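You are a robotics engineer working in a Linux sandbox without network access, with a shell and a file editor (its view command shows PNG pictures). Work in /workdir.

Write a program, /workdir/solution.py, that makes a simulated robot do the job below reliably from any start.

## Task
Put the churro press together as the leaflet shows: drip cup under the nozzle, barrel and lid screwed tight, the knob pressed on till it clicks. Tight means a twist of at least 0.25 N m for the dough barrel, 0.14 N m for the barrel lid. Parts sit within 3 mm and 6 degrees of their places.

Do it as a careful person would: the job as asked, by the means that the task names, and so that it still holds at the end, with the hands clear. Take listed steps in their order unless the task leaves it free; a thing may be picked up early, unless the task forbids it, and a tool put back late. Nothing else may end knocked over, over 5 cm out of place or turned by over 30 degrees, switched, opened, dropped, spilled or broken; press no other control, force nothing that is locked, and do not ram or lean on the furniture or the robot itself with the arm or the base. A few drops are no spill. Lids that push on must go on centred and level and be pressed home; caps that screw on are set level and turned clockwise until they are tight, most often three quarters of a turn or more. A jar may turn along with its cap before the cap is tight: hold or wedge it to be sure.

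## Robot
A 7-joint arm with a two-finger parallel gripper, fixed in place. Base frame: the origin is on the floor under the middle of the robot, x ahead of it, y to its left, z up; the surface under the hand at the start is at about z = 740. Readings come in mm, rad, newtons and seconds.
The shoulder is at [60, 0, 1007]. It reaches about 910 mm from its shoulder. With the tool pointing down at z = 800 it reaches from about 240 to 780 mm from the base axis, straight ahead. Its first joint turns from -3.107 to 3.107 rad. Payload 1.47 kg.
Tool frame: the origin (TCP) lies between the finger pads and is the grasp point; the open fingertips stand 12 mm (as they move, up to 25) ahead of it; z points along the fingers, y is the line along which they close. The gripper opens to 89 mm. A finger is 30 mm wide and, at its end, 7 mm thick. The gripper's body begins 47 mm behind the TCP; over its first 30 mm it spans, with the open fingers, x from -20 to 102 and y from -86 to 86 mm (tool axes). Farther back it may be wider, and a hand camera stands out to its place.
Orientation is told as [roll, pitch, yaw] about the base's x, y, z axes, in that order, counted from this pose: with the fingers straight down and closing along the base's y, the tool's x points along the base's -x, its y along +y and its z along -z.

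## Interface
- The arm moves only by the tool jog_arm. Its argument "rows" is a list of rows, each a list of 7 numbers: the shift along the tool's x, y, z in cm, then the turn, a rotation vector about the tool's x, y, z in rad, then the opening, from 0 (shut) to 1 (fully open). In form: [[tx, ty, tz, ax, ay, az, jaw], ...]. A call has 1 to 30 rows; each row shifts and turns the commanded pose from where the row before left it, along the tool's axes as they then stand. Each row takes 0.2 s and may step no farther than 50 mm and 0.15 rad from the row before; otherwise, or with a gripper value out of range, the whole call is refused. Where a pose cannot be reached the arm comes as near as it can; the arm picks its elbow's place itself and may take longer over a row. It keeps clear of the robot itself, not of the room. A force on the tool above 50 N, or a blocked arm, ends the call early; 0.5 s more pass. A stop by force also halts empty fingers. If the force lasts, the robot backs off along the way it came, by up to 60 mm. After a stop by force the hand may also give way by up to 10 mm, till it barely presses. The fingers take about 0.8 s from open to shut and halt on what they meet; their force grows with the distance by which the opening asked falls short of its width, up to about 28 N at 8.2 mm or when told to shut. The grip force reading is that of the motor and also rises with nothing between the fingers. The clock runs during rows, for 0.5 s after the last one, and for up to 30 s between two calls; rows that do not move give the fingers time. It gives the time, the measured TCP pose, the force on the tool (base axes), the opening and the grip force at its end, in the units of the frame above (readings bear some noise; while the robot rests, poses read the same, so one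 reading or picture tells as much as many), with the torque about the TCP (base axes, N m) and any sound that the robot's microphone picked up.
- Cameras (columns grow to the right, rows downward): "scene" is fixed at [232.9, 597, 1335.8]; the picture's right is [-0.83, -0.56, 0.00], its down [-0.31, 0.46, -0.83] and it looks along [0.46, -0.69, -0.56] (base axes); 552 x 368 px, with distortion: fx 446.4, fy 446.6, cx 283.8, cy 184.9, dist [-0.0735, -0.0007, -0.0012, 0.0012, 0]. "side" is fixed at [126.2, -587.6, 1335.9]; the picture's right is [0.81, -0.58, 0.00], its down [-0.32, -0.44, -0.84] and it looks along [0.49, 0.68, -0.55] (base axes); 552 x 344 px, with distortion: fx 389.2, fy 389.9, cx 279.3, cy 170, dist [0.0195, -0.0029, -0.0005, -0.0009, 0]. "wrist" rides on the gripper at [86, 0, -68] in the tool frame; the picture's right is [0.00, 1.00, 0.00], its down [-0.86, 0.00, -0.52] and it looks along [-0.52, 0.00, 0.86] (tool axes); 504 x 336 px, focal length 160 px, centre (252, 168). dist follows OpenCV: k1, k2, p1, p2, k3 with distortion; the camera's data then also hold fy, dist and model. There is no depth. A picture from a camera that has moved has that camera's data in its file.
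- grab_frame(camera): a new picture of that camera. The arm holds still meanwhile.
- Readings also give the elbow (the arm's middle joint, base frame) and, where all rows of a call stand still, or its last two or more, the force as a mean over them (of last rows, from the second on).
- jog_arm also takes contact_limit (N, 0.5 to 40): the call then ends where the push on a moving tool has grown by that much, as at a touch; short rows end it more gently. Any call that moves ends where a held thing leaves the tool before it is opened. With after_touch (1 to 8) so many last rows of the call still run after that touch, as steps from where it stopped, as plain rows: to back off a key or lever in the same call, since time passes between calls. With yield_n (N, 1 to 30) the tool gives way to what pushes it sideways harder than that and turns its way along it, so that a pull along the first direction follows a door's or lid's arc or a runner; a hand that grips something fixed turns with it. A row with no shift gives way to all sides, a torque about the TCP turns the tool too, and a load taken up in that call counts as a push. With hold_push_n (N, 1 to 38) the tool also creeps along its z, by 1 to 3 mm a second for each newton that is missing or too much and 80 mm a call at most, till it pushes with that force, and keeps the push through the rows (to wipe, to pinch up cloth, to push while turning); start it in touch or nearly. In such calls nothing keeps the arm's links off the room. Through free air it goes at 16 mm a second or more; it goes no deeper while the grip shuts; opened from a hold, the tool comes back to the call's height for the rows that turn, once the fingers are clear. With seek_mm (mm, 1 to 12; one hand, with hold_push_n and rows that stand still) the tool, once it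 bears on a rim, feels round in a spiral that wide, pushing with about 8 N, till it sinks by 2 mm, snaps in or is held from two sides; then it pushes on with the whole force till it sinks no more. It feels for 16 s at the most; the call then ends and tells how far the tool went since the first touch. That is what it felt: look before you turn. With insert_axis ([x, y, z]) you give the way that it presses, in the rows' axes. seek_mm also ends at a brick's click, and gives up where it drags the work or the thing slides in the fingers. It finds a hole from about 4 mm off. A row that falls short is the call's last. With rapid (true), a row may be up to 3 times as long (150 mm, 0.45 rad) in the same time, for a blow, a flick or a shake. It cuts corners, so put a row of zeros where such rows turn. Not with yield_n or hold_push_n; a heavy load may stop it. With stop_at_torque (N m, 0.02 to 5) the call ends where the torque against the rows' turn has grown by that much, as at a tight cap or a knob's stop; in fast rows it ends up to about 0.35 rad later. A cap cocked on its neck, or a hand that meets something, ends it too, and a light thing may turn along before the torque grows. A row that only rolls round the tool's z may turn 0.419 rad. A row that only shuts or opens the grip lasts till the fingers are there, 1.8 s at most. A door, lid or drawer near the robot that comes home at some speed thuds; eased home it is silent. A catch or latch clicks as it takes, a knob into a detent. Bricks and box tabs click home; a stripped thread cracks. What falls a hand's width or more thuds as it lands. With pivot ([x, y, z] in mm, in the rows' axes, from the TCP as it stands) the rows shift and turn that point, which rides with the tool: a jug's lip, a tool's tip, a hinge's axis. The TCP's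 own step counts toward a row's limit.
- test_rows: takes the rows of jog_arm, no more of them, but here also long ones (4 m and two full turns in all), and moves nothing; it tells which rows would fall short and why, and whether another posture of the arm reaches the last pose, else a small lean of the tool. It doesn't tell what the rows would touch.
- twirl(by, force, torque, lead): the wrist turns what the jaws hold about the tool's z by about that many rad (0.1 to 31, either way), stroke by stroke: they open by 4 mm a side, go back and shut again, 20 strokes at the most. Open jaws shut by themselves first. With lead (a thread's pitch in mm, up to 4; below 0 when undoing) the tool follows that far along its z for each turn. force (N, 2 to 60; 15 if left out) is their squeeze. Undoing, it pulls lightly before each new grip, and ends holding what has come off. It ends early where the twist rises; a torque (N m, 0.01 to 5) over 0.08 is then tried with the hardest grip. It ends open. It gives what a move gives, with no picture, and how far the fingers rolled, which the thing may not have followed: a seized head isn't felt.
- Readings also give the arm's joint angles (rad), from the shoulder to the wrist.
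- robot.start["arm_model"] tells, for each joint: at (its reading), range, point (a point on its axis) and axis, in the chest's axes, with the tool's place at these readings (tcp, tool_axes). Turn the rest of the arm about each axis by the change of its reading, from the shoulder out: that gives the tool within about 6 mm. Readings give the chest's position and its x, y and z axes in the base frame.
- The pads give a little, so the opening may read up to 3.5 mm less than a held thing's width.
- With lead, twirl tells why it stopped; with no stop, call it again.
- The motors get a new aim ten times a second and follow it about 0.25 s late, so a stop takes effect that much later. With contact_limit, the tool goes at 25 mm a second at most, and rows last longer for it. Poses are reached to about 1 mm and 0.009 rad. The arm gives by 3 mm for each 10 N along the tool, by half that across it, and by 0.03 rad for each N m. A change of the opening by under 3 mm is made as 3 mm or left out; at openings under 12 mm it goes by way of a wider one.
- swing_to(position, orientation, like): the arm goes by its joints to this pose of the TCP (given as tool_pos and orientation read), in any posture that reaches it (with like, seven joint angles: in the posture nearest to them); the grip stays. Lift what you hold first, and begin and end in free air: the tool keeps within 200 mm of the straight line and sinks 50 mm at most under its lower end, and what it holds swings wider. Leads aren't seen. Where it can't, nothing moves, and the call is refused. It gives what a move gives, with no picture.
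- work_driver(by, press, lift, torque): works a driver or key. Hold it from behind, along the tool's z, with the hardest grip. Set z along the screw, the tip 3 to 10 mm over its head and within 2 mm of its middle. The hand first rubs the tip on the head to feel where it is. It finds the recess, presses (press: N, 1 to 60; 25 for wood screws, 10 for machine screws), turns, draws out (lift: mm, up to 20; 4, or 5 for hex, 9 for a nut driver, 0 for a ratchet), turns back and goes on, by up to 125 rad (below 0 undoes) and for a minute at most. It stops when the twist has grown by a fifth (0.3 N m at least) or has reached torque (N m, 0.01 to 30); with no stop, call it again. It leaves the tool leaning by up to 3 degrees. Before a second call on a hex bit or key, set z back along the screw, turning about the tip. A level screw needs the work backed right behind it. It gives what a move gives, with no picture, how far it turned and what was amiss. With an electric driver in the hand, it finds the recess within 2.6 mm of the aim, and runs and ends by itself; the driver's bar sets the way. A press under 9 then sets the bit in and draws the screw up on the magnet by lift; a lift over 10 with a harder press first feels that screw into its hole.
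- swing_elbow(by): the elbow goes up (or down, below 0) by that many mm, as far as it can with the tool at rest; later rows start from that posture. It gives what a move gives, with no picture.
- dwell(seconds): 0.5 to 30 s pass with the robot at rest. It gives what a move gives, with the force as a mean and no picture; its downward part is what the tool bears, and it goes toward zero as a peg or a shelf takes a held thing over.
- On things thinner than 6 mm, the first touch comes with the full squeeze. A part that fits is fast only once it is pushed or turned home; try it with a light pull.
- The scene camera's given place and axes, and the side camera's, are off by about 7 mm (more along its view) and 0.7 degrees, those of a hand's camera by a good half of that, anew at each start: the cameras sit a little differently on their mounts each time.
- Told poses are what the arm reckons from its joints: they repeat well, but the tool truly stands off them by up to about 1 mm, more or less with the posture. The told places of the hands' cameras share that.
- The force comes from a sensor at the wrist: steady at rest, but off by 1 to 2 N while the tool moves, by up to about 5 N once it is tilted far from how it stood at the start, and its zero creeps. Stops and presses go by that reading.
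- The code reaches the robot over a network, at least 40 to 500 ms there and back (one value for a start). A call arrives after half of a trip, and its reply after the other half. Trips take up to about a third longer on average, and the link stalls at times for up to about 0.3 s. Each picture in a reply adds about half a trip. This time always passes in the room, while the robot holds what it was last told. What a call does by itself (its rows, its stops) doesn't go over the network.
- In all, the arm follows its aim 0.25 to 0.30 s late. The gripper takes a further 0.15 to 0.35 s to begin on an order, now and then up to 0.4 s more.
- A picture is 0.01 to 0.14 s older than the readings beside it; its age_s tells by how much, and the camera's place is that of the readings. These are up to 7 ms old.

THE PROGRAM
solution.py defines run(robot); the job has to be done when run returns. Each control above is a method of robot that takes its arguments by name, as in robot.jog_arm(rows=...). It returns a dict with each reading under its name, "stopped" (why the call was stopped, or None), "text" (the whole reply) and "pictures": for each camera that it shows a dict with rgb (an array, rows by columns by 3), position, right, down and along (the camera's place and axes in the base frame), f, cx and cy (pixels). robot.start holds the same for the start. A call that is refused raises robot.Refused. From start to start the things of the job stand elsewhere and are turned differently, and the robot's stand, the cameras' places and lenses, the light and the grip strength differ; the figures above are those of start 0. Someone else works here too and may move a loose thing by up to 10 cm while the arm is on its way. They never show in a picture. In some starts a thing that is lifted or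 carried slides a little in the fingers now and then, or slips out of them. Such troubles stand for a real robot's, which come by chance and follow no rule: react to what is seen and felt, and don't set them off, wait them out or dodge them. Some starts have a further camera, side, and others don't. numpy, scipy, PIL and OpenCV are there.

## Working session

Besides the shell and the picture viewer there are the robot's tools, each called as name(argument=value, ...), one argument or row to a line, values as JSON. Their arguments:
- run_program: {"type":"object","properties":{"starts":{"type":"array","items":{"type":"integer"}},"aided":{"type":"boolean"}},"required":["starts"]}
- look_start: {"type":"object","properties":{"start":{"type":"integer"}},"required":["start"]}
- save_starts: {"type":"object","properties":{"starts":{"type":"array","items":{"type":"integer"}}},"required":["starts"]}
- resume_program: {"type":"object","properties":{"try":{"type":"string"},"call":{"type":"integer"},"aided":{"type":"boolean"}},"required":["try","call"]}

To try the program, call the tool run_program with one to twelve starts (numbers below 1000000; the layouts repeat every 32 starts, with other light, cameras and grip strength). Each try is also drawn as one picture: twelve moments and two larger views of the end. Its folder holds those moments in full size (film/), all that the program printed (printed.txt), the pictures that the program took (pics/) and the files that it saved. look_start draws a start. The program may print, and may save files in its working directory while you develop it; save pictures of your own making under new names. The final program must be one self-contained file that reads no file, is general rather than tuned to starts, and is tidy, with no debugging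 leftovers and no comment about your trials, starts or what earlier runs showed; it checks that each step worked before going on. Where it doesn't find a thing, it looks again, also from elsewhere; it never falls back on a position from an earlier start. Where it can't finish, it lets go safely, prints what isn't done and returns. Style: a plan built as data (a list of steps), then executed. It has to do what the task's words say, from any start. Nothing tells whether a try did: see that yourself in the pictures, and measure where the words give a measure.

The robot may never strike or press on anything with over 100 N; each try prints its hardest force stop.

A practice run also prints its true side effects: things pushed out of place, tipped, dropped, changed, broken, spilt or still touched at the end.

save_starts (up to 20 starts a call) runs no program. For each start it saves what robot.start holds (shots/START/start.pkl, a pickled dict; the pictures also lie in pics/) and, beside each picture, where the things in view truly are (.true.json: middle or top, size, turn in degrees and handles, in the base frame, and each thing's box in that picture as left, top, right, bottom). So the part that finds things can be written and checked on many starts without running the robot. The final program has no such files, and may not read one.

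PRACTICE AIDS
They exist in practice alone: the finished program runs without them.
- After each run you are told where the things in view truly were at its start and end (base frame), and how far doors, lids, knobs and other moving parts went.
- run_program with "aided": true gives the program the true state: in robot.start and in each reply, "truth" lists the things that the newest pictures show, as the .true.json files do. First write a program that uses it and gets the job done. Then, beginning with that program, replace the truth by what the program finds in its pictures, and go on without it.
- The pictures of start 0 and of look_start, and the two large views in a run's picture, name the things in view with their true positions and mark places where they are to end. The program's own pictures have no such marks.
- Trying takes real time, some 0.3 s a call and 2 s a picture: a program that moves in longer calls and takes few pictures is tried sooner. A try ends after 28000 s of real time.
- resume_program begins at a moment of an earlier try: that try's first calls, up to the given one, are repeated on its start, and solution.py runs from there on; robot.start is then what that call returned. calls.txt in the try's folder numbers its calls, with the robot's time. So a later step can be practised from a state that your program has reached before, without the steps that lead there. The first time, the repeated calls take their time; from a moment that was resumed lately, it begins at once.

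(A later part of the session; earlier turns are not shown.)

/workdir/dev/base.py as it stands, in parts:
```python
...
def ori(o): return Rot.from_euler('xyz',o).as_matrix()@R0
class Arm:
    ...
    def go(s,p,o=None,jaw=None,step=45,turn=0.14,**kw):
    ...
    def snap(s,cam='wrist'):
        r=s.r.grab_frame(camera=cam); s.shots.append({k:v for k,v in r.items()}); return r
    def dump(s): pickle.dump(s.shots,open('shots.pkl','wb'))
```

run_program(
  starts=[0],
  aided=true,
)

```text
start 0: the program ran to its end; ended at 35 s after 34 calls; force stops 0; side effects: none; picture: runs/004_start0/film.png
truly, at the start (base frame, mm): press stand middle [635.0, -30.0, 787.0], turned -90.0 degrees; drip cup middle [570.0, -225.0, 753.0], turned -90.0 degrees; star nozzle middle [585.0, 255.0, 753.0], turned -90.0 degrees; sealing ring middle [585.0, 168.0, 755.0], turned -90.0 degrees; plunger middle [705.0, 165.0, 827.0], turned -90.0 degrees; cross handle middle [660.0, -270.0, 753.0], turned -90.0 degrees; dough barrel middle [705.0, 250.0, 799.0], turned -90.0 degrees; barrel lid middle [570.0, -312.0, 753.0], turned -90.0 degrees; top knob middle [727.0, -270.0, 756.0], turned -90.0 degrees; grey spares tray middle [645.0, -270.0, 746.0], turned -90.0 degrees
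truly, at the end (base frame, mm): press stand middle [635.0, -30.0, 787.0], turned -90.0 degrees; drip cup middle [570.0, -225.0, 753.0], turned -90.0 degrees; star nozzle middle [585.0, 255.0, 753.0], turned -90.0 degrees; sealing ring middle [585.0, 168.0, 755.0], turned -90.0 degrees; plunger middle [705.0, 165.0, 827.0], turned -90.0 degrees; cross handle middle [660.0, -270.0, 753.0], turned -90.0 degrees; dough barrel middle [705.0, 250.0, 799.0], turned -90.0 degrees; barrel lid middle [570.0, -312.0, 753.0], turned -90.0 degrees; top knob middle [727.0, -270.0, 756.0], turned -90.0 degrees; churro press leaflet middle [915.0, -4.0, 873.0], turned -90.0 degrees; grey parts tray middle [645.0, 210.0, 746.0], turned -90.0 degrees; grey spares tray middle [645.0, -270.0, 746.0], turned -90.0 degrees
go [ 600  -30 1020] -> [599.9, -30.3, 1020.0] [0.0, 0.003, -0.002] F [-0.1, -0.4, -0.3] open 88.7 0.0 None []
go [ 850 -110  960] -> [850.0, -109.2, 959.3] [0.003, -0.9, -0.003] F [0.3, 0.1, -0.1] open 88.7 0.1 None []
go [850   0 960] -> [849.4, 1.0, 959.7] [0.002, -0.9, -0.002] F [-0.2, 0.4, -0.4] open 88.7 0.1 None []
go [850 110 960] -> [850.0, 109.2, 959.9] [0.002, -0.9, -0.002] F [0.2, 0.1, 0.1] open 88.7 0.0 None []
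go [815 110 880] -> [815.2, 110.5, 879.8] [0.001, -0.602, -0.002] F [-0.2, 0.2, -0.5] open 88.7 0.0 None []
go [800 110 960] -> [799.9, 110.7, 960.6] [0.001, -0.602, -0.003] F [-0.3, 0.1, -0.4] open 88.7 0.0 None []
go [815   0 880] -> [814.7, 0.3, 879.7] [0.003, -0.602, -0.003] F [0.1, 0.1, -0.3] open 88.7 0.0 None []
go [800   0 960] -> [799.7, 0.6, 959.3] [0.0, -0.6, -0.002] F [0.2, -0.1, -0.2] open 88.7 0.0 None []
go [ 815 -110  880] -> [815.1, -109.4, 879.9] [0.002, -0.602, -0.004] F [0.3, 0.0, -0.3] open 88.7 0.1 None []
go [ 800 -110  960] -> [799.9, -109.8, 958.9] [0.002, -0.601, -0.004] F [0.0, 0.4, -0.9] open 88.7 0.1 None []
go [700 -30 960] -> [700.0, -28.7, 960.4] [-0.002, -0.002, 0.0] F [-0.3, 0.5, 0.1] open 88.7 0.0 None []
go [740 -30 880] -> [739.9, -29.2, 879.2] [0.002, 0.002, -0.002] F [0.1, -0.3, -0.2] open 88.7 0.0 None []
go [700 -30 865] -> [699.7, -29.5, 864.1] [0.004, -0.002, -0.002] F [-0.7, 0.2, 0.1] open 88.7 0.0 None []
go [670 -30 862] -> [670.1, -29.1, 862.7] [0.004, -0.004, -0.002] F [0.0, -0.1, 0.0] open 88.7 0.2 None []
go [580 -30 862] -> [580.3, -28.7, 862.0] [0.003, -0.005, 0.0] F [0.2, 0.5, 0.3] open 88.7 0.0 None []
go [610 -30 790] -> [610.4, -28.7, 790.0] [-0.002, -0.296, 0.002] F [0.1, 0.2, 0.2] open 88.7 0.1 None []
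go [600 -30 775] -> [600.0, -29.4, 774.7] [-0.002, -0.899, 0.005] F [-0.2, -0.1, -0.5] open 88.7 0.0 None []
go [600 -30 870] -> [600.4, -30.0, 869.4] [-0.002, 0.002, 0.002] F [0.7, -0.1, -0.2] open 88.7 0.0 None []
go [670 -30 870] -> [670.6, -29.1, 870.1] [0.0, 0.0, 1.575] F [0.4, 0.3, 0.0] open 88.7 0.2 None []
go [670 -30 870] -> [670.8, -29.3, 870.2] [-0.004, 0.0, 0.001] F [0.0, 0.1, -0.1] open 88.7 0.1 None []
go [670 -30 870] -> [670.2, -28.8, 869.3] [0.0, -0.002, -0.602] F [0.0, -0.3, 0.0] open 88.7 0.0 None []
```

```bash
cd /workdir; python3 - <<'E'
import pickle,cv2,numpy as np
S=pickle.load(open('runs/004_start0/shots.pkl','rb'))
# rectify leaflet
def proj(p,X):
    d=X-p['position']; z=d@p['along']; return np.stack([p['cx']+p['f']*(d@p['right'])/z,p['cy']+p['f']*(d@p['down'])/z],-1)
top=np.array([915+80,-4,1005.]); bot=np.array([915-96,-4,740.])
u,v=np.meshgrid(np.linspace(215,-215,1720),np.linspace(0,1,1260))
X=top+(bot-top)*v[...,None]+np.array([0,1,0])*u[...,None]
best=np.zeros(u.shape); out=np.zeros(u.shape+(3,),np.uint8)
for s in S[:6]:
    p=s['pictures']['wrist']; q=proj(p,X).astype(np.float32)
    im=cv2.remap(p['rgb'][...,::-1].copy(),q[...,0],q[...,1],cv2.INTER_CUBIC)
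    z=(X-p['position'])@p['along']
    fing=(q[...,1]>195)&((np.abs(q[...,0]-252)>62)|(q[...,1]>310))
    sc=np.where((q[...,0]>2)&(q[...,0]<501)&(q[...,1]>2)&(q[...,1]<333)&~fing,1/z,0)
    m=sc>best; out[m]=im[m]; best[m]=sc[m]
cv2.imwrite('dev/leaf.png',out)
ims=[cv2.resize(s['pictures']['wrist']['rgb'][...,::-1],None,fx=1.7,fy=1.7,interpolation=cv2.INTER_CUBIC) for s in S[6:12]]
cv2.imwrite('dev/b.png',np.vstack([np.hstack(ims[i:i+2]) for i in (0,2,4)]))
E
```

```text
(no output)
```

View /workdir/dev/leaf.png

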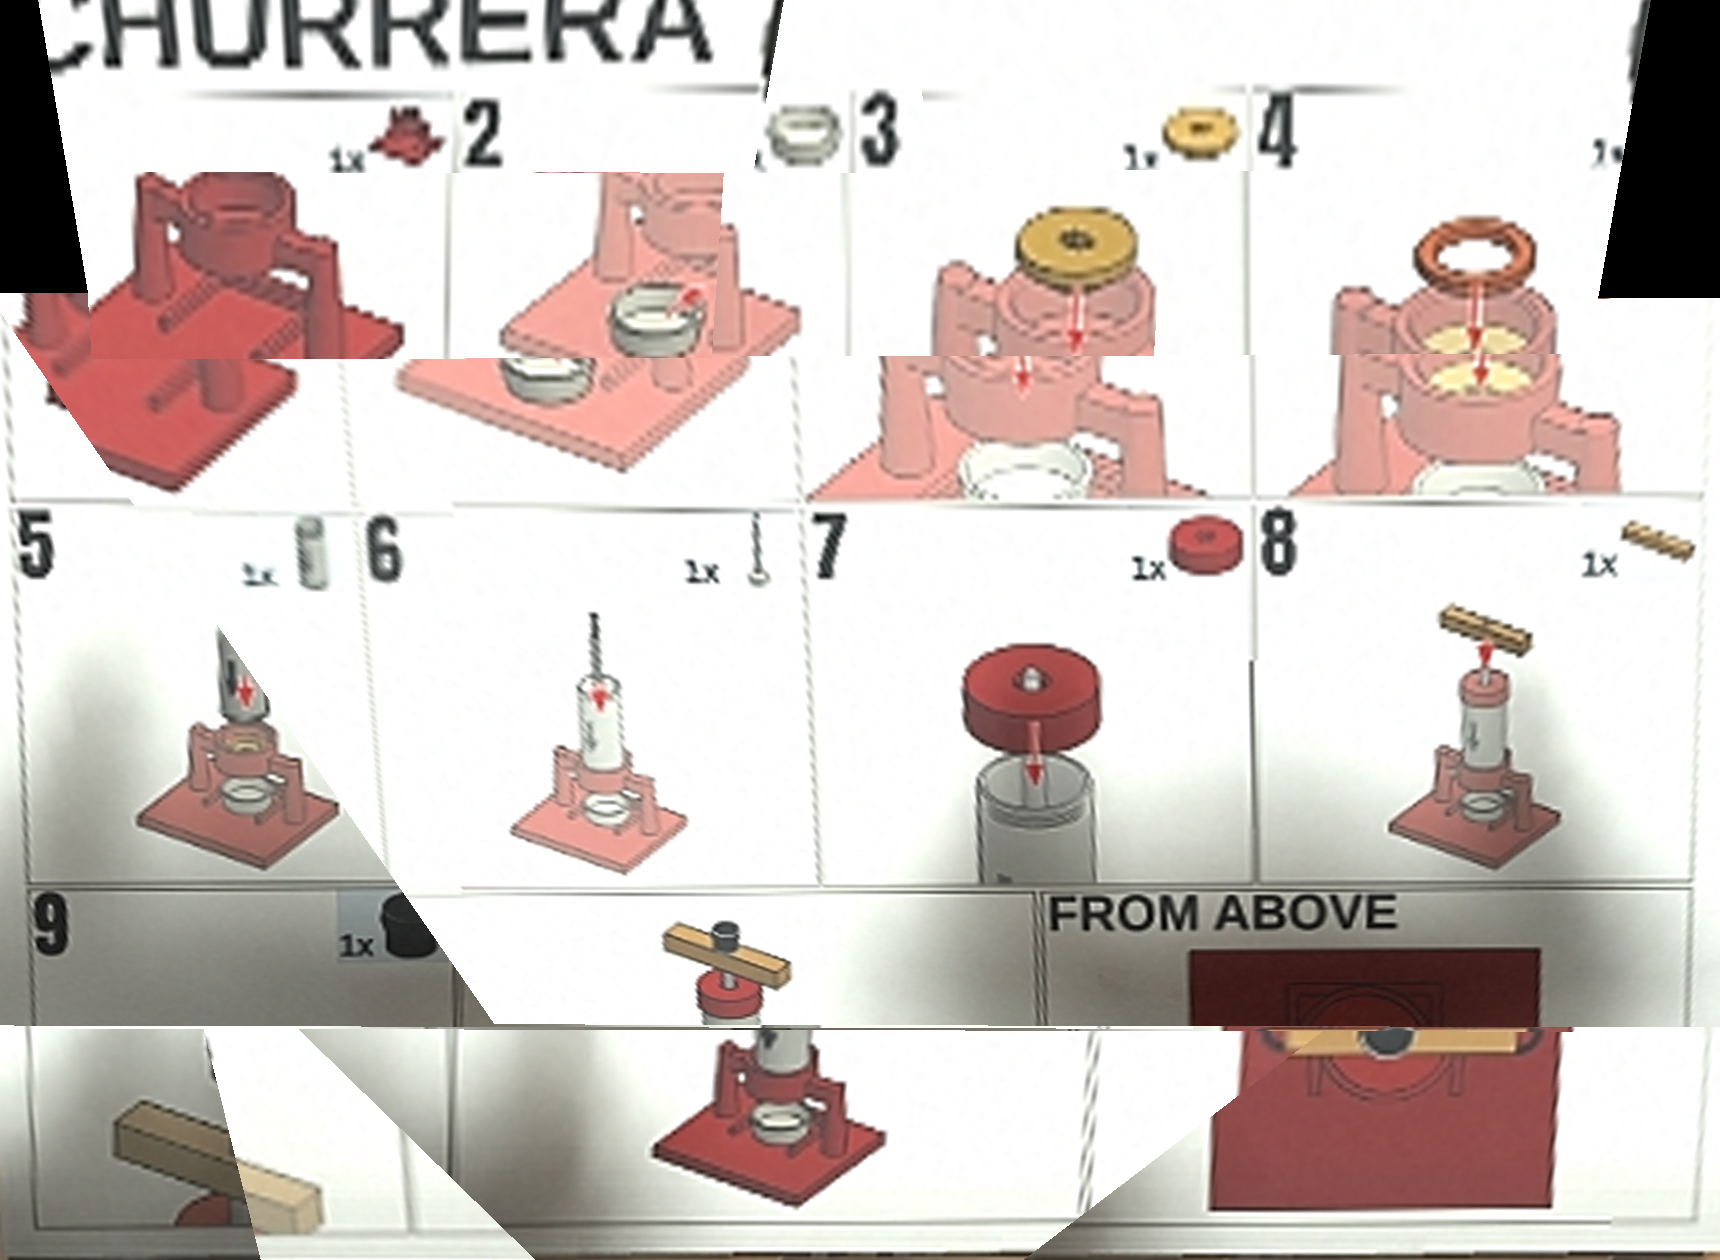

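View /workdir/dev/b.png

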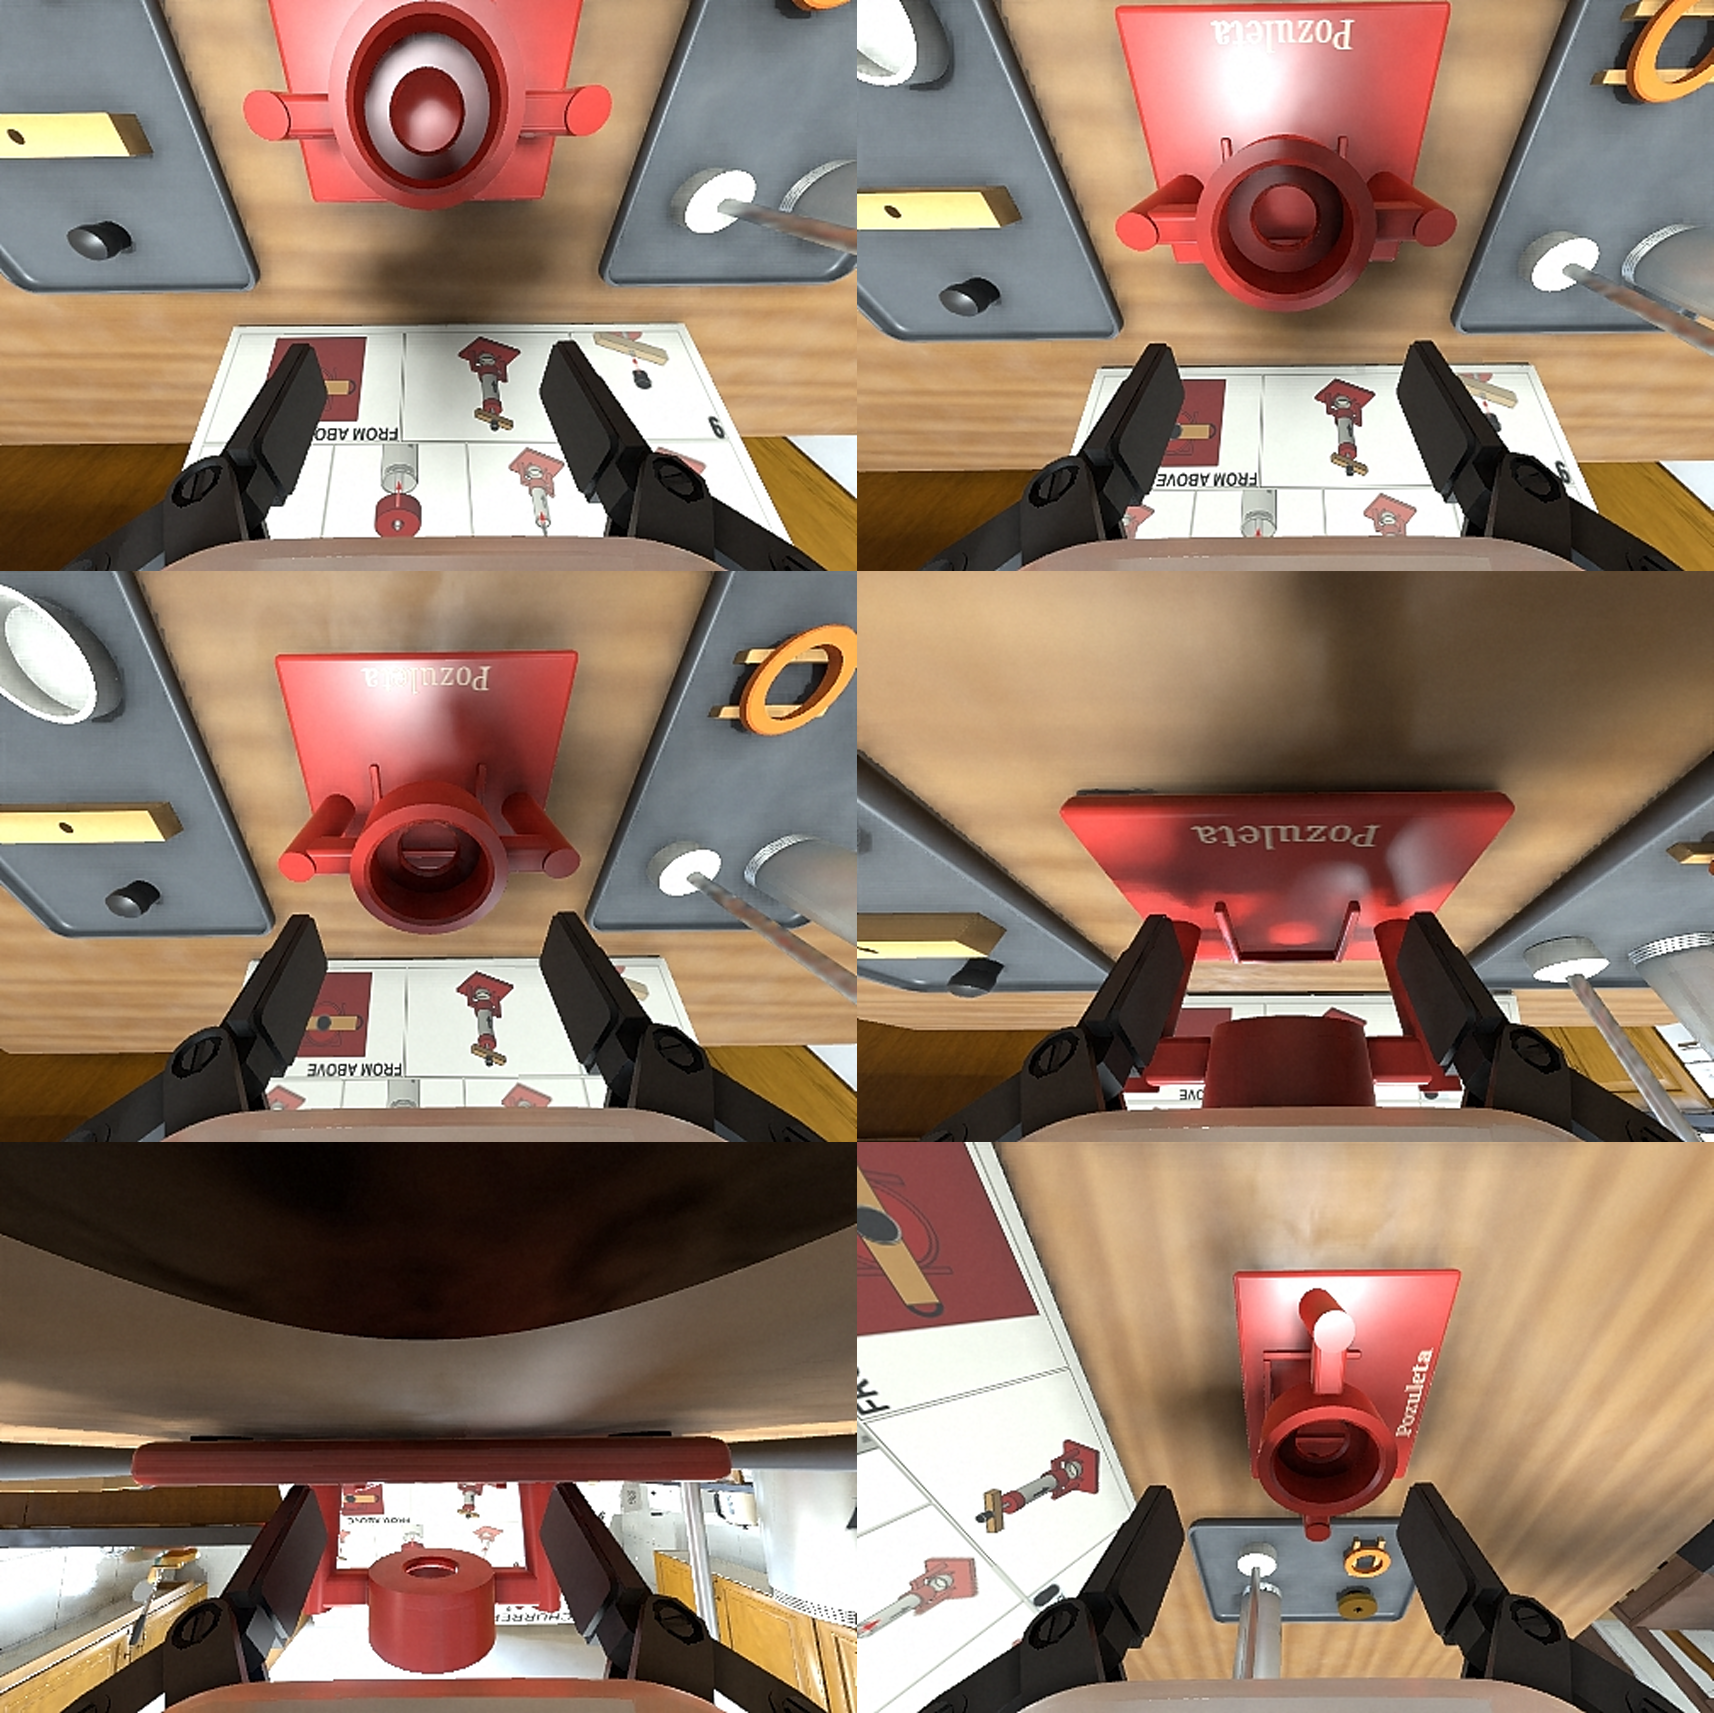

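```bash
cd /workdir; python3 - <<'E'
import pickle,json,glob,numpy as np
for s in range(0,40,3):
    d=pickle.load(open(f'shots/{s}/start.pkl','rb')); p=d['pictures']['wrist']
    print(s,p['f'],p['cx'],p['cy'],p['rgb'].shape,p.get('dist'),np.round(p['position']-d['tool_pos'],1),p['along'],d['opening'],d['joint angles'])
print(json.load(open('shots/4/pics/000_scene.true.json'))['things'][:3])
E
cat > dev/geo.py <<'E'
import pickle,cv2,numpy as np
from scipy.spatial.transform import Rotation as Rot
from scipy.optimize import least_squares
from scipy.ndimage import map_coordinates, gaussian_filter
def load(run): return [s['pictures']['wrist'] for s in pickle.load(open(f'runs/{run}/shots.pkl','rb')) if 'wrist' in s['pictures']]
def cam(p,c):
    R=np.stack([p['right'],p['down'],p['along']],1); u,_,v=np.linalg.svd(R); R=u@v
    return R@Rot.from_rotvec(c[3:]/100).as_matrix(), p['position']+R@c[:3]
def proj(p,c,X):
    R,t=cam(p,c); d=(X-t)@R; return np.stack([p['cx']+p['f']*d[...,0]/d[...,2],p['cy']+p['f']*d[...,1]/d[...,2]],-1)
def ray(p,c,uv):
    R,t=cam(p,c); return t,R@np.array([(uv[0]-p['cx'])/p['f'],(uv[1]-p['cy'])/p['f'],1])
def atz(p,c,uv,z):
    t,d=ray(p,c,uv); return t+d*(z-t[2])/d[2]
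def circ(x,y,z,r,n=120):
    a=np.linspace(0,2*np.pi,n); return np.stack([x+r*np.cos(a),y+r*np.sin(a),z+0*a],1)
def line(a,b,n=30): return np.linspace(np.array(a,float),np.array(b,float),n)
def draw(p,c,curves,box=None,sc=4):
    im=cv2.resize(p['rgb'][...,::-1],None,fx=sc,fy=sc,interpolation=cv2.INTER_CUBIC)
    for X in curves:
        R,t=cam(p,c); X=X[((X-t)@R)[:,2]>5]
        for q in (proj(p,c,X)+.5)*sc-.5: cv2.circle(im,(int(round(q[0]*16)),int(round(q[1]*16))),12,(0,255,0),-1,cv2.LINE_AA,4)
    if box: im=im[box[1]*sc:box[3]*sc,box[0]*sc:box[2]*sc]
    return im
E
python3 - <<'E'
import sys; sys.path.insert(0,'dev')
from geo import *
# calibrate camera by feature matches on the plane of table / general triangulation
P=load('004_start0')+load('003_start0')
sift=cv2.SIFT_create(contrastThreshold=0.02)
K=[]
for p in P:
    g=cv2.resize(cv2.cvtColor(p['rgb'],cv2.COLOR_RGB2GRAY),None,fx=2,fy=2,interpolation=cv2.INTER_CUBIC)
    k,d=sift.detectAndCompute(g,None); K.append(((np.array([x.pt for x in k])+.5)/2-.5-0.125,d))
M=[]
bf=cv2.BFMatcher()
def epi(i,j,a,b,c,off=0):
    Ri,ti=cam(P[i],c);Rj,tj=cam(P[j],c)
    da=np.c_[(a-[252+off,168+off])/160,np.ones(len(a))]@Ri.T; db=np.c_[(b-[252+off,168+off])/160,np.ones(len(a))]@Rj.T
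    n=np.cross(tj-ti,da); n/=np.linalg.norm(n,axis=1)[:,None]
    return (n*db).sum(1)*160/np.linalg.norm(db,axis=1)
for i in range(len(P)):
  for j in range(i):
    m=[x[0] for x in bf.knnMatch(K[i][1],K[j][1],k=2) if x[0].distance<.65*x[1].distance]
    if not m: continue
    a=K[i][0][[x.queryIdx for x in m]]; b=K[j][0][[x.trainIdx for x in m]]
    ok=(np.linalg.norm(a-b,axis=1)>4)&(np.abs(epi(i,j,a,b,np.zeros(6)))<6)
    if ok.sum()>3 and np.linalg.norm(P[i]['position']-P[j]['position'])>30: M.append((i,j,a[ok],b[ok]))
print(len(M),sum(len(m[2]) for m in M))
f=lambda c: np.concatenate([epi(*m,c,-.5) for m in M]+[c[:3]*.05])
r=least_squares(f,np.zeros(6),loss='cauchy',f_scale=.4); print(r.x,np.median(np.abs(r.fun)),np.median(np.abs(f(np.zeros(6)))))
print(np.sqrt(np.diag(np.linalg.inv(r.jac.T@r.jac)))*.3)
E
```

```text
0 160.0 252.0 168.0 (336, 504, 3) None [-86.1   0.   67.8] [ 0.5169  0.001  -0.856 ] 88.7 [-1.613, -0.873, 0.895, 2.178, 0.642, 1.599, 2.225]
3 160.0 252.0 168.0 (336, 504, 3) None [-86.    0.1  67.5] [ 5.172e-01  8.000e-04 -8.559e-01] 88.8 [1.489, -0.791, -0.873, 2.168, -0.576, 1.552, -2.339]
6 160.0 252.0 168.0 (336, 504, 3) None [-86.   -0.2  67.5] [ 0.5162 -0.0013 -0.8564] 88.7 [0.656, -0.042, 0.009, 1.895, 0.0, 1.288, -2.477]
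9 160.0 252.0 168.0 (336, 504, 3) None [-86.4  -0.5  67.5] [ 5.162e-01 -6.000e-04 -8.564e-01] 88.7 [-0.663, -0.325, 0.077, 1.974, 0.024, 1.492, 2.55]
12 160.0 252.0 168.0 (336, 504, 3) None [-86.9  -0.2  67.4] [ 5.17e-01 -6.00e-04 -8.56e-01] 88.8 [-0.682, -0.152, 0.127, 1.833, 0.019, 1.459, 2.583]
15 160.0 252.0 168.0 (336, 504, 3) None [-86.7  -0.1  67.2] [ 0.5159 -0.0012 -0.8566] 88.8 [1.185, -0.637, -0.609, 2.108, -0.347, 1.58, -2.47]
18 160.0 252.0 168.0 (336, 504, 3) None [-85.8   0.4  67.7] [ 5.159e-01  2.000e-04 -8.567e-01] 88.9 [-0.738, -0.258, 0.3, 1.998, 0.077, 1.391, 2.681]
21 160.0 252.0 168.0 (336, 504, 3) None [-87.    0.2  67.7] [ 5.167e-01 -6.000e-04 -8.562e-01] 88.8 [0.922, -0.033, 0.021, 1.876, 0.0, 1.299, -2.199]
24 160.0 252.0 168.0 (336, 504, 3) None [-86.5  -0.1  67.4] [ 5.172e-01 -8.000e-04 -8.559e-01] 88.9 [0.672, 0.026, 0.037, 1.799, -0.002, 1.318, -2.433]
27 160.0 252.0 168.0 (336, 504, 3) None [-87.    0.2  67.5] [ 5.206e-01 -7.000e-04 -8.538e-01] 88.8 [1.386, -0.815, -1.033, 2.11, -0.677, 1.536, -2.585]
30 160.0 252.0 168.0 (336, 504, 3) None [-86.5   0.7  67.2] [ 5.173e-01 -2.000e-04 -8.559e-01] 88.8 [0.682, -0.145, -0.01, 1.92, -0.002, 1.367, -2.468]
33 160.0 252.0 168.0 (336, 504, 3) None [-86.7  -0.2  67.7] [ 0.517  -0.0014 -0.856 ] 88.8 [1.592, -0.712, -1.288, 1.906, -0.681, 1.496, -2.691]
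36 160.0 252.0 168.0 (336, 504, 3) None [-86.3  -0.2  67.7] [ 0.5174  0.0027 -0.8557] 88.8 [1.239, -0.654, -0.642, 2.258, -0.377, 1.442, -2.388]
39 160.0 252.0 168.0 (336, 504, 3) None [-86.4   0.2  67.9] [ 5.152e-01 -3.000e-04 -8.571e-01] 88.8 [-1.894, -0.904, 1.281, 1.817, 0.855, 1.639, 2.445]
[{'name': 'press stand', 'centre': [638.0, -31.0, 787.0], 'size': [160.0, 135.0, 94.0], 'yaw': -90.0, 'tilt': 0, 'foot_top_z': [740.0, 834.0], 'box': [248, 152, 343, 234]}, {'name': 'drip cup', 'centre': [564.0, -227.0, 753.0], 'size': [56.0, 56.0, 18.0], 'yaw': -89.0, 'tilt': 0, 'foot_top_z': [744.0, 762.0], 'box': [371, 163, 396, 185]}, {'name': 'star nozzle', 'centre': [572.0, 247.0, 753.0], 'size': [49.0, 49.0, 18.0], 'yaw': -87.0, 'tilt': 0, 'foot_top_z': [744.0, 762.0], 'box': [186, 270, 214, 295]}]
316 14252
[-1.2243243  -0.21513622  4.08091842 -0.02723541 -0.43945153  1.01902736] 0.21628274651108725 0.7579231916114783
[0.07223973 0.07667414 0.03730575 0.0100695  0.00987482 0.00472172]
```

```bash
cd /workdir; cat > dev/g1.py <<'E'
import sys; sys.path.insert(0,'dev')
from geo import *
P=load('004_start0'); Q=load('003_start0')
for p in P+Q: p['cx']-=.5; p['cy']-=.5
c=np.array([-1.2243243,-0.21513622,4.08091842,-0.02723541,-0.43945153,1.01902736])
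E
cat > dev/t.py <<'E'
from g1 import *
x,y=655,-30
C=[circ(x,y,834,32),circ(x,y,834,27.5),circ(x,y,831,25),circ(x,y,810,25),circ(x,y,810,14),circ(x,y,804,32),circ(x,y+62,834,8,40),circ(x,y-62,834,8,40)]
for z in (752,):
  k=[(567.5,-110,z),(702.5,-110,z),(702.5,50,z),(567.5,50,z)]
  C+=[line(k[i],k[i-1]) for i in range(4)]
ims=[draw(P[6],c,C,(135,0,375,130),3),draw(P[7],c,C,(135,60,375,190),3),draw(P[9],c,C,(135,185,375,315),3),draw(P[10],c,C,(135,185,375,315),3),draw(P[11],c,C,(170,70,410,200),3),draw(P[8],c,C,(135,90,375,220),3)]
cv2.imwrite('dev/a.png',np.vstack([np.hstack(ims[i:i+2]) for i in (0,2,4)]))
E
python3 dev/t.py
```

```text
(no output)
```

View /workdir/dev/a.png

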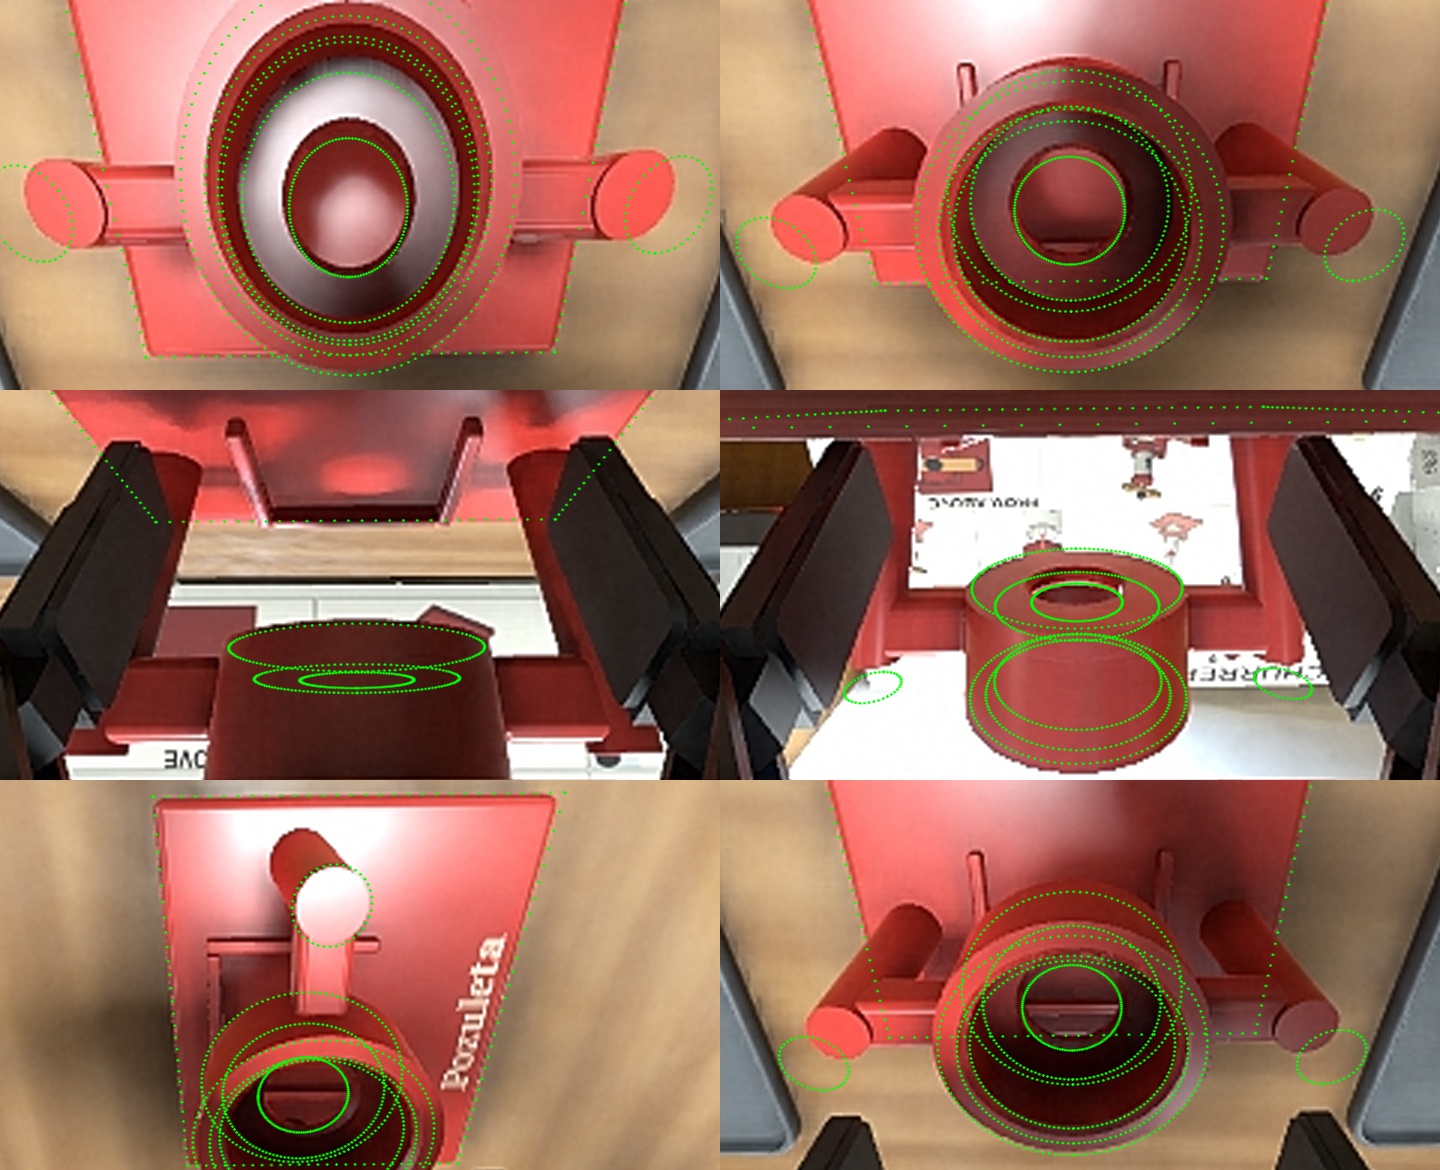

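```bash
cd /workdir; cat >> dev/geo.py <<'E'
def edges(p,q,nrm,w):
    s=np.arange(-w-1,w+1.01,.25)
    pts=q[:,None]+nrm[:,None]*s[None,:,None]
    if 'sm' not in p: p['sm']=gaussian_filter(p['rgb'].astype(float),(.6,.6,0))
    v=np.stack([map_coordinates(p['sm'][...,k],[pts[...,1],pts[...,0]],order=1,mode='nearest') for k in range(3)],-1)
    g=np.linalg.norm(v[:,4:]-v[:,:-4],axis=2); s=s[2:-2]
    gs=g*np.exp(-.5*(s/w)**2); gs[:,1:-1]*=(g[:,1:-1]>=g[:,2:])&(g[:,1:-1]>=g[:,:-2]); gs[:,[0,-1]]=0
    k=gs.argmax(1).clip(1,len(s)-2); i=np.arange(len(q)); a,b,cc=g[i,k-1],g[i,k],g[i,k+1]
    d=s[k]+.25*np.clip(.5*(a-cc)/np.minimum(a-2*b+cc,-1e-6),-1,1)
    ok=(q[:,0]>3)&(q[:,0]<500)&(q[:,1]>3)&(q[:,1]<332)&(gs.max(1)>5)
    return d,ok
def fit(model,x0,pics,c,ws=(3,2,1.5,1.5),prior=0.02):
    x=np.array(x0,float)
    for w in ws:
        obs=[]
        for p in pics:
            for k,X in enumerate(model(x,p)):
                q=proj(p,c,X); t=np.gradient(q,axis=0); t/=np.linalg.norm(t,axis=1)[:,None]+1e-9; n=np.c_[t[:,1],-t[:,0]]
                d,ok=edges(p,q,n,w); obs.append((p,k,(q+n*d[:,None]),n,ok))
        f=lambda x: np.concatenate([((proj(p,c,model(x,p)[k])-e)*n).sum(1)[ok] for p,k,e,n,ok in obs]+[(x-x0)*prior])
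        r=least_squares(f,x,loss='cauchy',f_scale=.3); x=r.x
    return np.round(x,2),round(np.median(np.abs(r.fun)),2)
E
cat > dev/t.py <<'E'
from g1 import *
m=lambda x,p:[circ(*x)]
top=[P[6],P[7],P[8],P[11],P[12],Q[7],Q[8],Q[10]]
print('outer',fit(m,[655,-30,834,32.5],top,c))
print('cham',fit(m,[655,-30,831,26],top[:5],c))
print('cham2',fit(m,[655,-30,834,29],top[:5],c,ws=(1.5,1)))
print('ledge',fit(m,[654,-30,810,25.5],top[:2],c))
print('hole',fit(m,[654,-30,810,15],top[:3],c))
print('under',fit(m,[654,-30,804,33],[P[9],P[10]],c))
print('underhole',fit(m,[654,-30,804,15],[P[10]],c))
print('post',fit(m,[654,-30+60,824,8],top,c,ws=(6,4,2,1.5)))
print('post',fit(m,[654,-30-60,824,8],top,c,ws=(6,4,2,1.5)))
print('lid',fit(m,[570,-312,763,29],[Q[14],Q[15],Q[0],Q[8]],c),fit(m,[570,-312,763,7],[Q[14],Q[15]],c),fit(m,[570,-312,761,5.5],[Q[14],Q[15]],c,ws=(1.5,1)))
print('cup',fit(m,[570,-225,762,28],[Q[14],Q[15],Q[7],Q[8]],c),fit(m,[570,-225,762,25],[Q[14],Q[15],Q[7],Q[8]],c))
V=[Q[10],Q[11],Q[12],Q[13],Q[8]]
print('noz',fit(m,[585,255,762,24.5],V,c))
print('ring',fit(m,[585,168,758,24.5],V,c),fit(m,[585,168,758,17],V,c))
print('barrel',fit(m,[705,250,854,24.5],[Q[10],Q[13],Q[3],Q[0]],c),fit(m,[705,250,854,21.5],[Q[10],Q[13],Q[3],Q[0]],c))
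print('disc',fit(m,[705,165,756,20.5],[Q[10],Q[13],Q[3],Q[4],Q[5],Q[7],Q[11]],c))
print('knob',fit(m,[727,-270,765,13],[Q[14],Q[15],Q[6],Q[1],P[6],P[7]],c))
ims=[draw(Q[4],c,[],(330,30,440,190),5),draw(Q[12],c,[],(125,110,375,190),5)[:,:1000],]
A=np.zeros((800,1550,3),np.uint8); A[:,:550]=ims[0]; A[:400,550:]=draw(Q[12],c,[],(125,105,375,205),4)
A[400:,550:950]=draw(Q[15],c,[],(228,190,278,240),8); A[400:,950:1350]=draw(Q[6],c,[],(115,45,165,95),8)
cv2.imwrite('dev/a.png',A)
E
python3 dev/t.py
```

```text
outer (array([653.14, -29.92, 833.72,  33.03]), np.float64(0.23))
cham (array([653.14, -29.86, 831.78,  25.3 ]), np.float64(0.2))
cham2 (array([654.89, -29.83, 834.32,  28.71]), np.float64(0.42))
ledge (array([653.22, -29.69, 812.91,  25.12]), np.float64(0.18))
hole (array([652.46, -30.66, 812.24,  14.52]), np.float64(0.41))
under (array([651.84, -30.21, 803.92,  32.56]), np.float64(0.23))
underhole (array([653.79, -30.3 , 804.47,  15.41]), np.float64(0.2))
post (array([653.08,  30.08, 823.83,   7.99]), np.float64(0.22))
post (array([653.2 , -89.93, 823.76,   8.03]), np.float64(0.21))
lid (array([ 570.03, -311.82,  762.79,   28.96]), np.float64(0.2)) (array([ 570.43, -312.6 ,  762.3 ,    7.14]), np.float64(0.25)) (array([ 570.11, -312.04,  760.56,    5.56]), np.float64(0.19))
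cup (array([ 570.06, -224.94,  761.88,   28.13]), np.float64(0.19)) (array([ 570.01, -224.96,  761.79,   24.74]), np.float64(0.2))
noz (array([585.09, 254.91, 761.87,  24.48]), np.float64(0.18))
ring (array([585.05, 167.99, 757.02,  24.48]), np.float64(0.22)) (array([585.17, 168.04, 757.83,  16.74]), np.float64(0.21))
barrel (array([704.89, 251.53, 853.79,  22.83]), np.float64(0.33)) (array([705.46, 250.06, 853.25,  21.5 ]), np.float64(0.23))
disc (array([705.32, 165.  , 759.65,  20.6 ]), np.float64(0.18))
knob (array([ 727.44, -269.89,  763.41,   12.01]), np.float64(0.25))
```

View /workdir/dev/a.png

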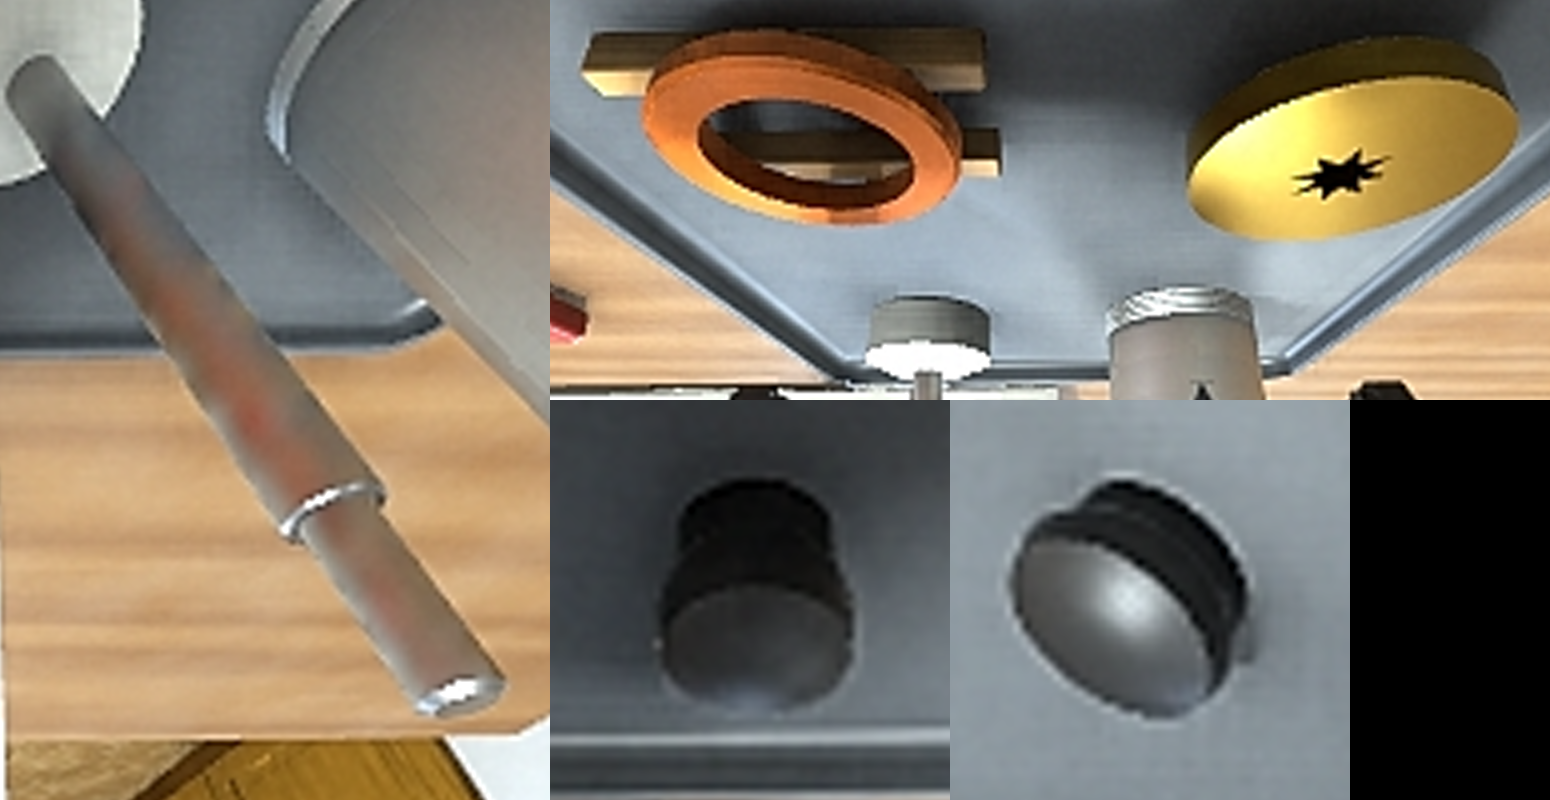

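```bash
cd /workdir; cat dev/base.py > solution.py; cat >> solution.py <<'E'
def T(r,n):
    for t in r['truth']:
        if t['name']==n: return t['centre'],t['yaw'],t['tilt']
def run(robot):
    a=Arm(robot)
    r=robot.swing_to(position=[520,0,1000],orientation=[0,0,np.pi],like=[0,0,0,1.6,0,1.6,0]); print(r['text'])
    a.p=np.array(r['tool_pos']); a.R=ori(r['orientation'])
    a.go([520,0,1000],[0,0,np.pi]); a.snap()
    for z in (760,850,940,1020,1050):
        rows=a.rows([520,0,z],a.R,1,step=400)+[[2,0,0,0,0,0,1]]*16
        print(z,robot.test_rows(rows=rows)['text'])
    a.go([450,0,800])
    for jaw in (1,.75,.55,.3,.1,0):
        a.go([450,0,800],jaw=jaw); r=a.go([450,0,772]); a.snap()
        r=a.go([450,0,740],contact_limit=3,step=5); r=robot.dwell(seconds=.5); print('touch',jaw,r['tool_pos'],r['wrist_force'],r['opening'])
        a.go([450,0,800])
    a.snap('scene'); a.snap('side')
    a.go([450,0,900],jaw=1)
    a.go([653,-30,900],[0,0,np.pi/2]); a.go([653,-30,828]); a.snap()
    r=a.go([653,-30,828],jaw=0); print(r['text']); a.snap()
    r=a.go([653,-30,843],step=5); print(r['text']); r=robot.dwell(seconds=.5); print(r['text']); print(T(a.snap(),'press stand'))
    a.go([500,-30,843],step=20)
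    a.go([500,-30,843],[0,0,np.pi]); print(T(a.snap(),'press stand'))
    a.go([500,-30,828],step=5)
    a.go([500,-30,828],jaw=1)
    a.go([500,-30,950]); print(T(a.snap(),'press stand'))
    a.dump()
E
```

```text
(no output)
```

run_program(
  starts=[0],
  aided=true,
)

```text
start 0: the program ran to its end; ended at 62 s after 63 calls; force stops 0; side effects: none; picture: runs/005_start0/film.png
truly, at the start (base frame, mm): press stand middle [635.0, -30.0, 787.0], turned -90.0 degrees; drip cup middle [570.0, -225.0, 753.0], turned -90.0 degrees; star nozzle middle [585.0, 255.0, 753.0], turned -90.0 degrees; sealing ring middle [585.0, 168.0, 755.0], turned -90.0 degrees; plunger middle [705.0, 165.0, 827.0], turned -90.0 degrees; cross handle middle [660.0, -270.0, 753.0], turned -90.0 degrees; dough barrel middle [705.0, 250.0, 799.0], turned -90.0 degrees; barrel lid middle [570.0, -312.0, 753.0], turned -90.0 degrees; top knob middle [727.0, -270.0, 756.0], turned -90.0 degrees; grey spares tray middle [645.0, -270.0, 746.0], turned -90.0 degrees
truly, at the end (base frame, mm): press stand middle [500.0, -47.0, 787.0], turned 0.0 degrees; drip cup middle [570.0, -225.0, 753.0], turned -90.0 degrees; star nozzle middle [585.0, 255.0, 753.0], turned -90.0 degrees; sealing ring middle [585.0, 168.0, 755.0], turned -90.0 degrees; plunger middle [705.0, 165.0, 827.0], turned -90.0 degrees; cross handle middle [660.0, -270.0, 753.0], turned -90.0 degrees; dough barrel middle [705.0, 250.0, 799.0], turned -90.0 degrees; barrel lid middle [570.0, -312.0, 753.0], turned -90.0 degrees; top knob middle [727.0, -270.0, 756.0], turned -90.0 degrees; grey parts tray middle [645.0, 210.0, 746.0], turned -90.0 degrees; grey spares tray middle [645.0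, -270.0, 746.0], turned -90.0 degrees; churro press leaflet middle [915.0, -4.0, 873.0], turned -90.0 degrees
] [0.002, 0.005, 3.135] F [-0.4, 0.4, -0.1] open 0.0 23.0 None []
go [450   0 900] -> [451.1, -0.4, 900.7] [0.003, -0.002, 3.135] F [0.4, 0.1, 0.2] open 88.7 0.1 None []
go [653 -30 900] -> [654.2, -29.3, 899.3] [0.007, 0.0, 1.572] F [0.2, 0.2, -0.2] open 88.7 0.1 None []
go [653 -30 828] -> [653.7, -30.1, 827.5] [0.003, 0.0, 1.574] F [0.0, 0.2, 0.2] open 88.7 0.0 None []
go [653 -30 828] -> [652.9, -29.5, 828.0] [0.009, 0.0, 1.574] F [-3.4, 0.3, 0.7] open 66.0 27.9 None []
t: 47.1
tool_pos: [652.9, -29.5, 828.0]
orientation: [0.009, 0.0, 1.574]
wrist_force: [-3.4, 0.3, 0.7]
mean force: [-2.71, 0.26, 1.05]
moment: [0.02, -0.13, 0.01]
opening: 66.0
finger_force: 27.9
joint angles: [0.0, 0.571, -0.061, 1.665, 0.042, 0.915, 1.491]
elbow: [262.0, -2.9, 1224.8]
joints allow a turn about the tool's z of: [2.094, -5.061]
chest position: [-0.1, -0.0, 1007.0]
chest axes: [[1.0, 0.0, 0.0001], [0.0, 1.0, 0.0], [-0.0001, 0.0, 1.0]]
go [653 -30 843] -> [651.4, -29.8, 830.2] [0.009, 0.0, 1.574] F [0.7, 0.2, -22.0] open 66.0 28.0 None []
t: 48.5
tool_pos: [651.4, -29.8, 830.2]
orientation: [0.009, 0.0, 1.574]
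wrist_force: [0.7, 0.2, -22.0]
moment: [-0.02, -0.24, 0.02]
opening: 66.0
finger_force: 28.0
joint angles: [0.002, 0.562, -0.061, 1.672, 0.042, 0.918, 1.491]
elbow: [260.0, -3.0, 1227.1]
joints allow a turn about the tool's z of: [2.094, -5.061]
chest position: [0.4, -0.0, 1007.0]
chest axes: [[1.0, 0.0, -0.0005], [0.0, 1.0, 0.0], [0.0005, 0.0, 1.0]]
t: 49.5
tool_pos: [651.4, -29.9, 830.1]
orientation: [0.009, 0.0, 1.574]
wrist_force: [0.0, 0.0, -22.8]
mean force: [0.04, 0.09, -22.68]
moment: [0.0, -0.26, 0.0]
opening: 66.0
finger_force: 28.1
joint angles: [0.002, 0.562, -0.061, 1.672, 0.042, 0.918, 1.491]
elbow: [260.0, -3.0, 1227.1]
chest position: [0.4, -0.0, 1007.0]
chest axes: [[1.0, 0.0, -0.0005], [0.0, 1.0, 0.0], [0.0005, 0.0, 1.0]]
([634.0, -30.0, 789.0], -90.0, 0)
go [500 -30 843] -> [501.8, -30.4, 843.3] [0.011, -0.002, 1.574] F [0.0, -0.1, -22.5] open 66.0 27.9 None []
go [500 -30 843] -> [500.7, -29.6, 842.9] [-0.002, -0.016, 3.135] F [0.1, 0.3, -22.7] open 66.0 28.2 None []
([501.0, -47.0, 800.0], -1.0, 1)
go [500 -30 828] -> [500.8, -29.0, 829.9] [0.007, -0.009, 3.142] F [-2.3, 1.6, -17.8] open 66.0 27.4 None []
go [500 -30 828] -> [497.3, -29.1, 826.7] [0.005, -0.004, -3.141] F [0.0, 0.1, -0.3] open 88.7 0.1 None []
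go [500 -30 950] -> [501.2, -30.4, 950.0] [0.0, 0.002, -3.142] F [-0.3, 0.2, -0.3] open 88.7 0.1 None []
([500.0, -47.0, 787.0], 0.0, 0)
```

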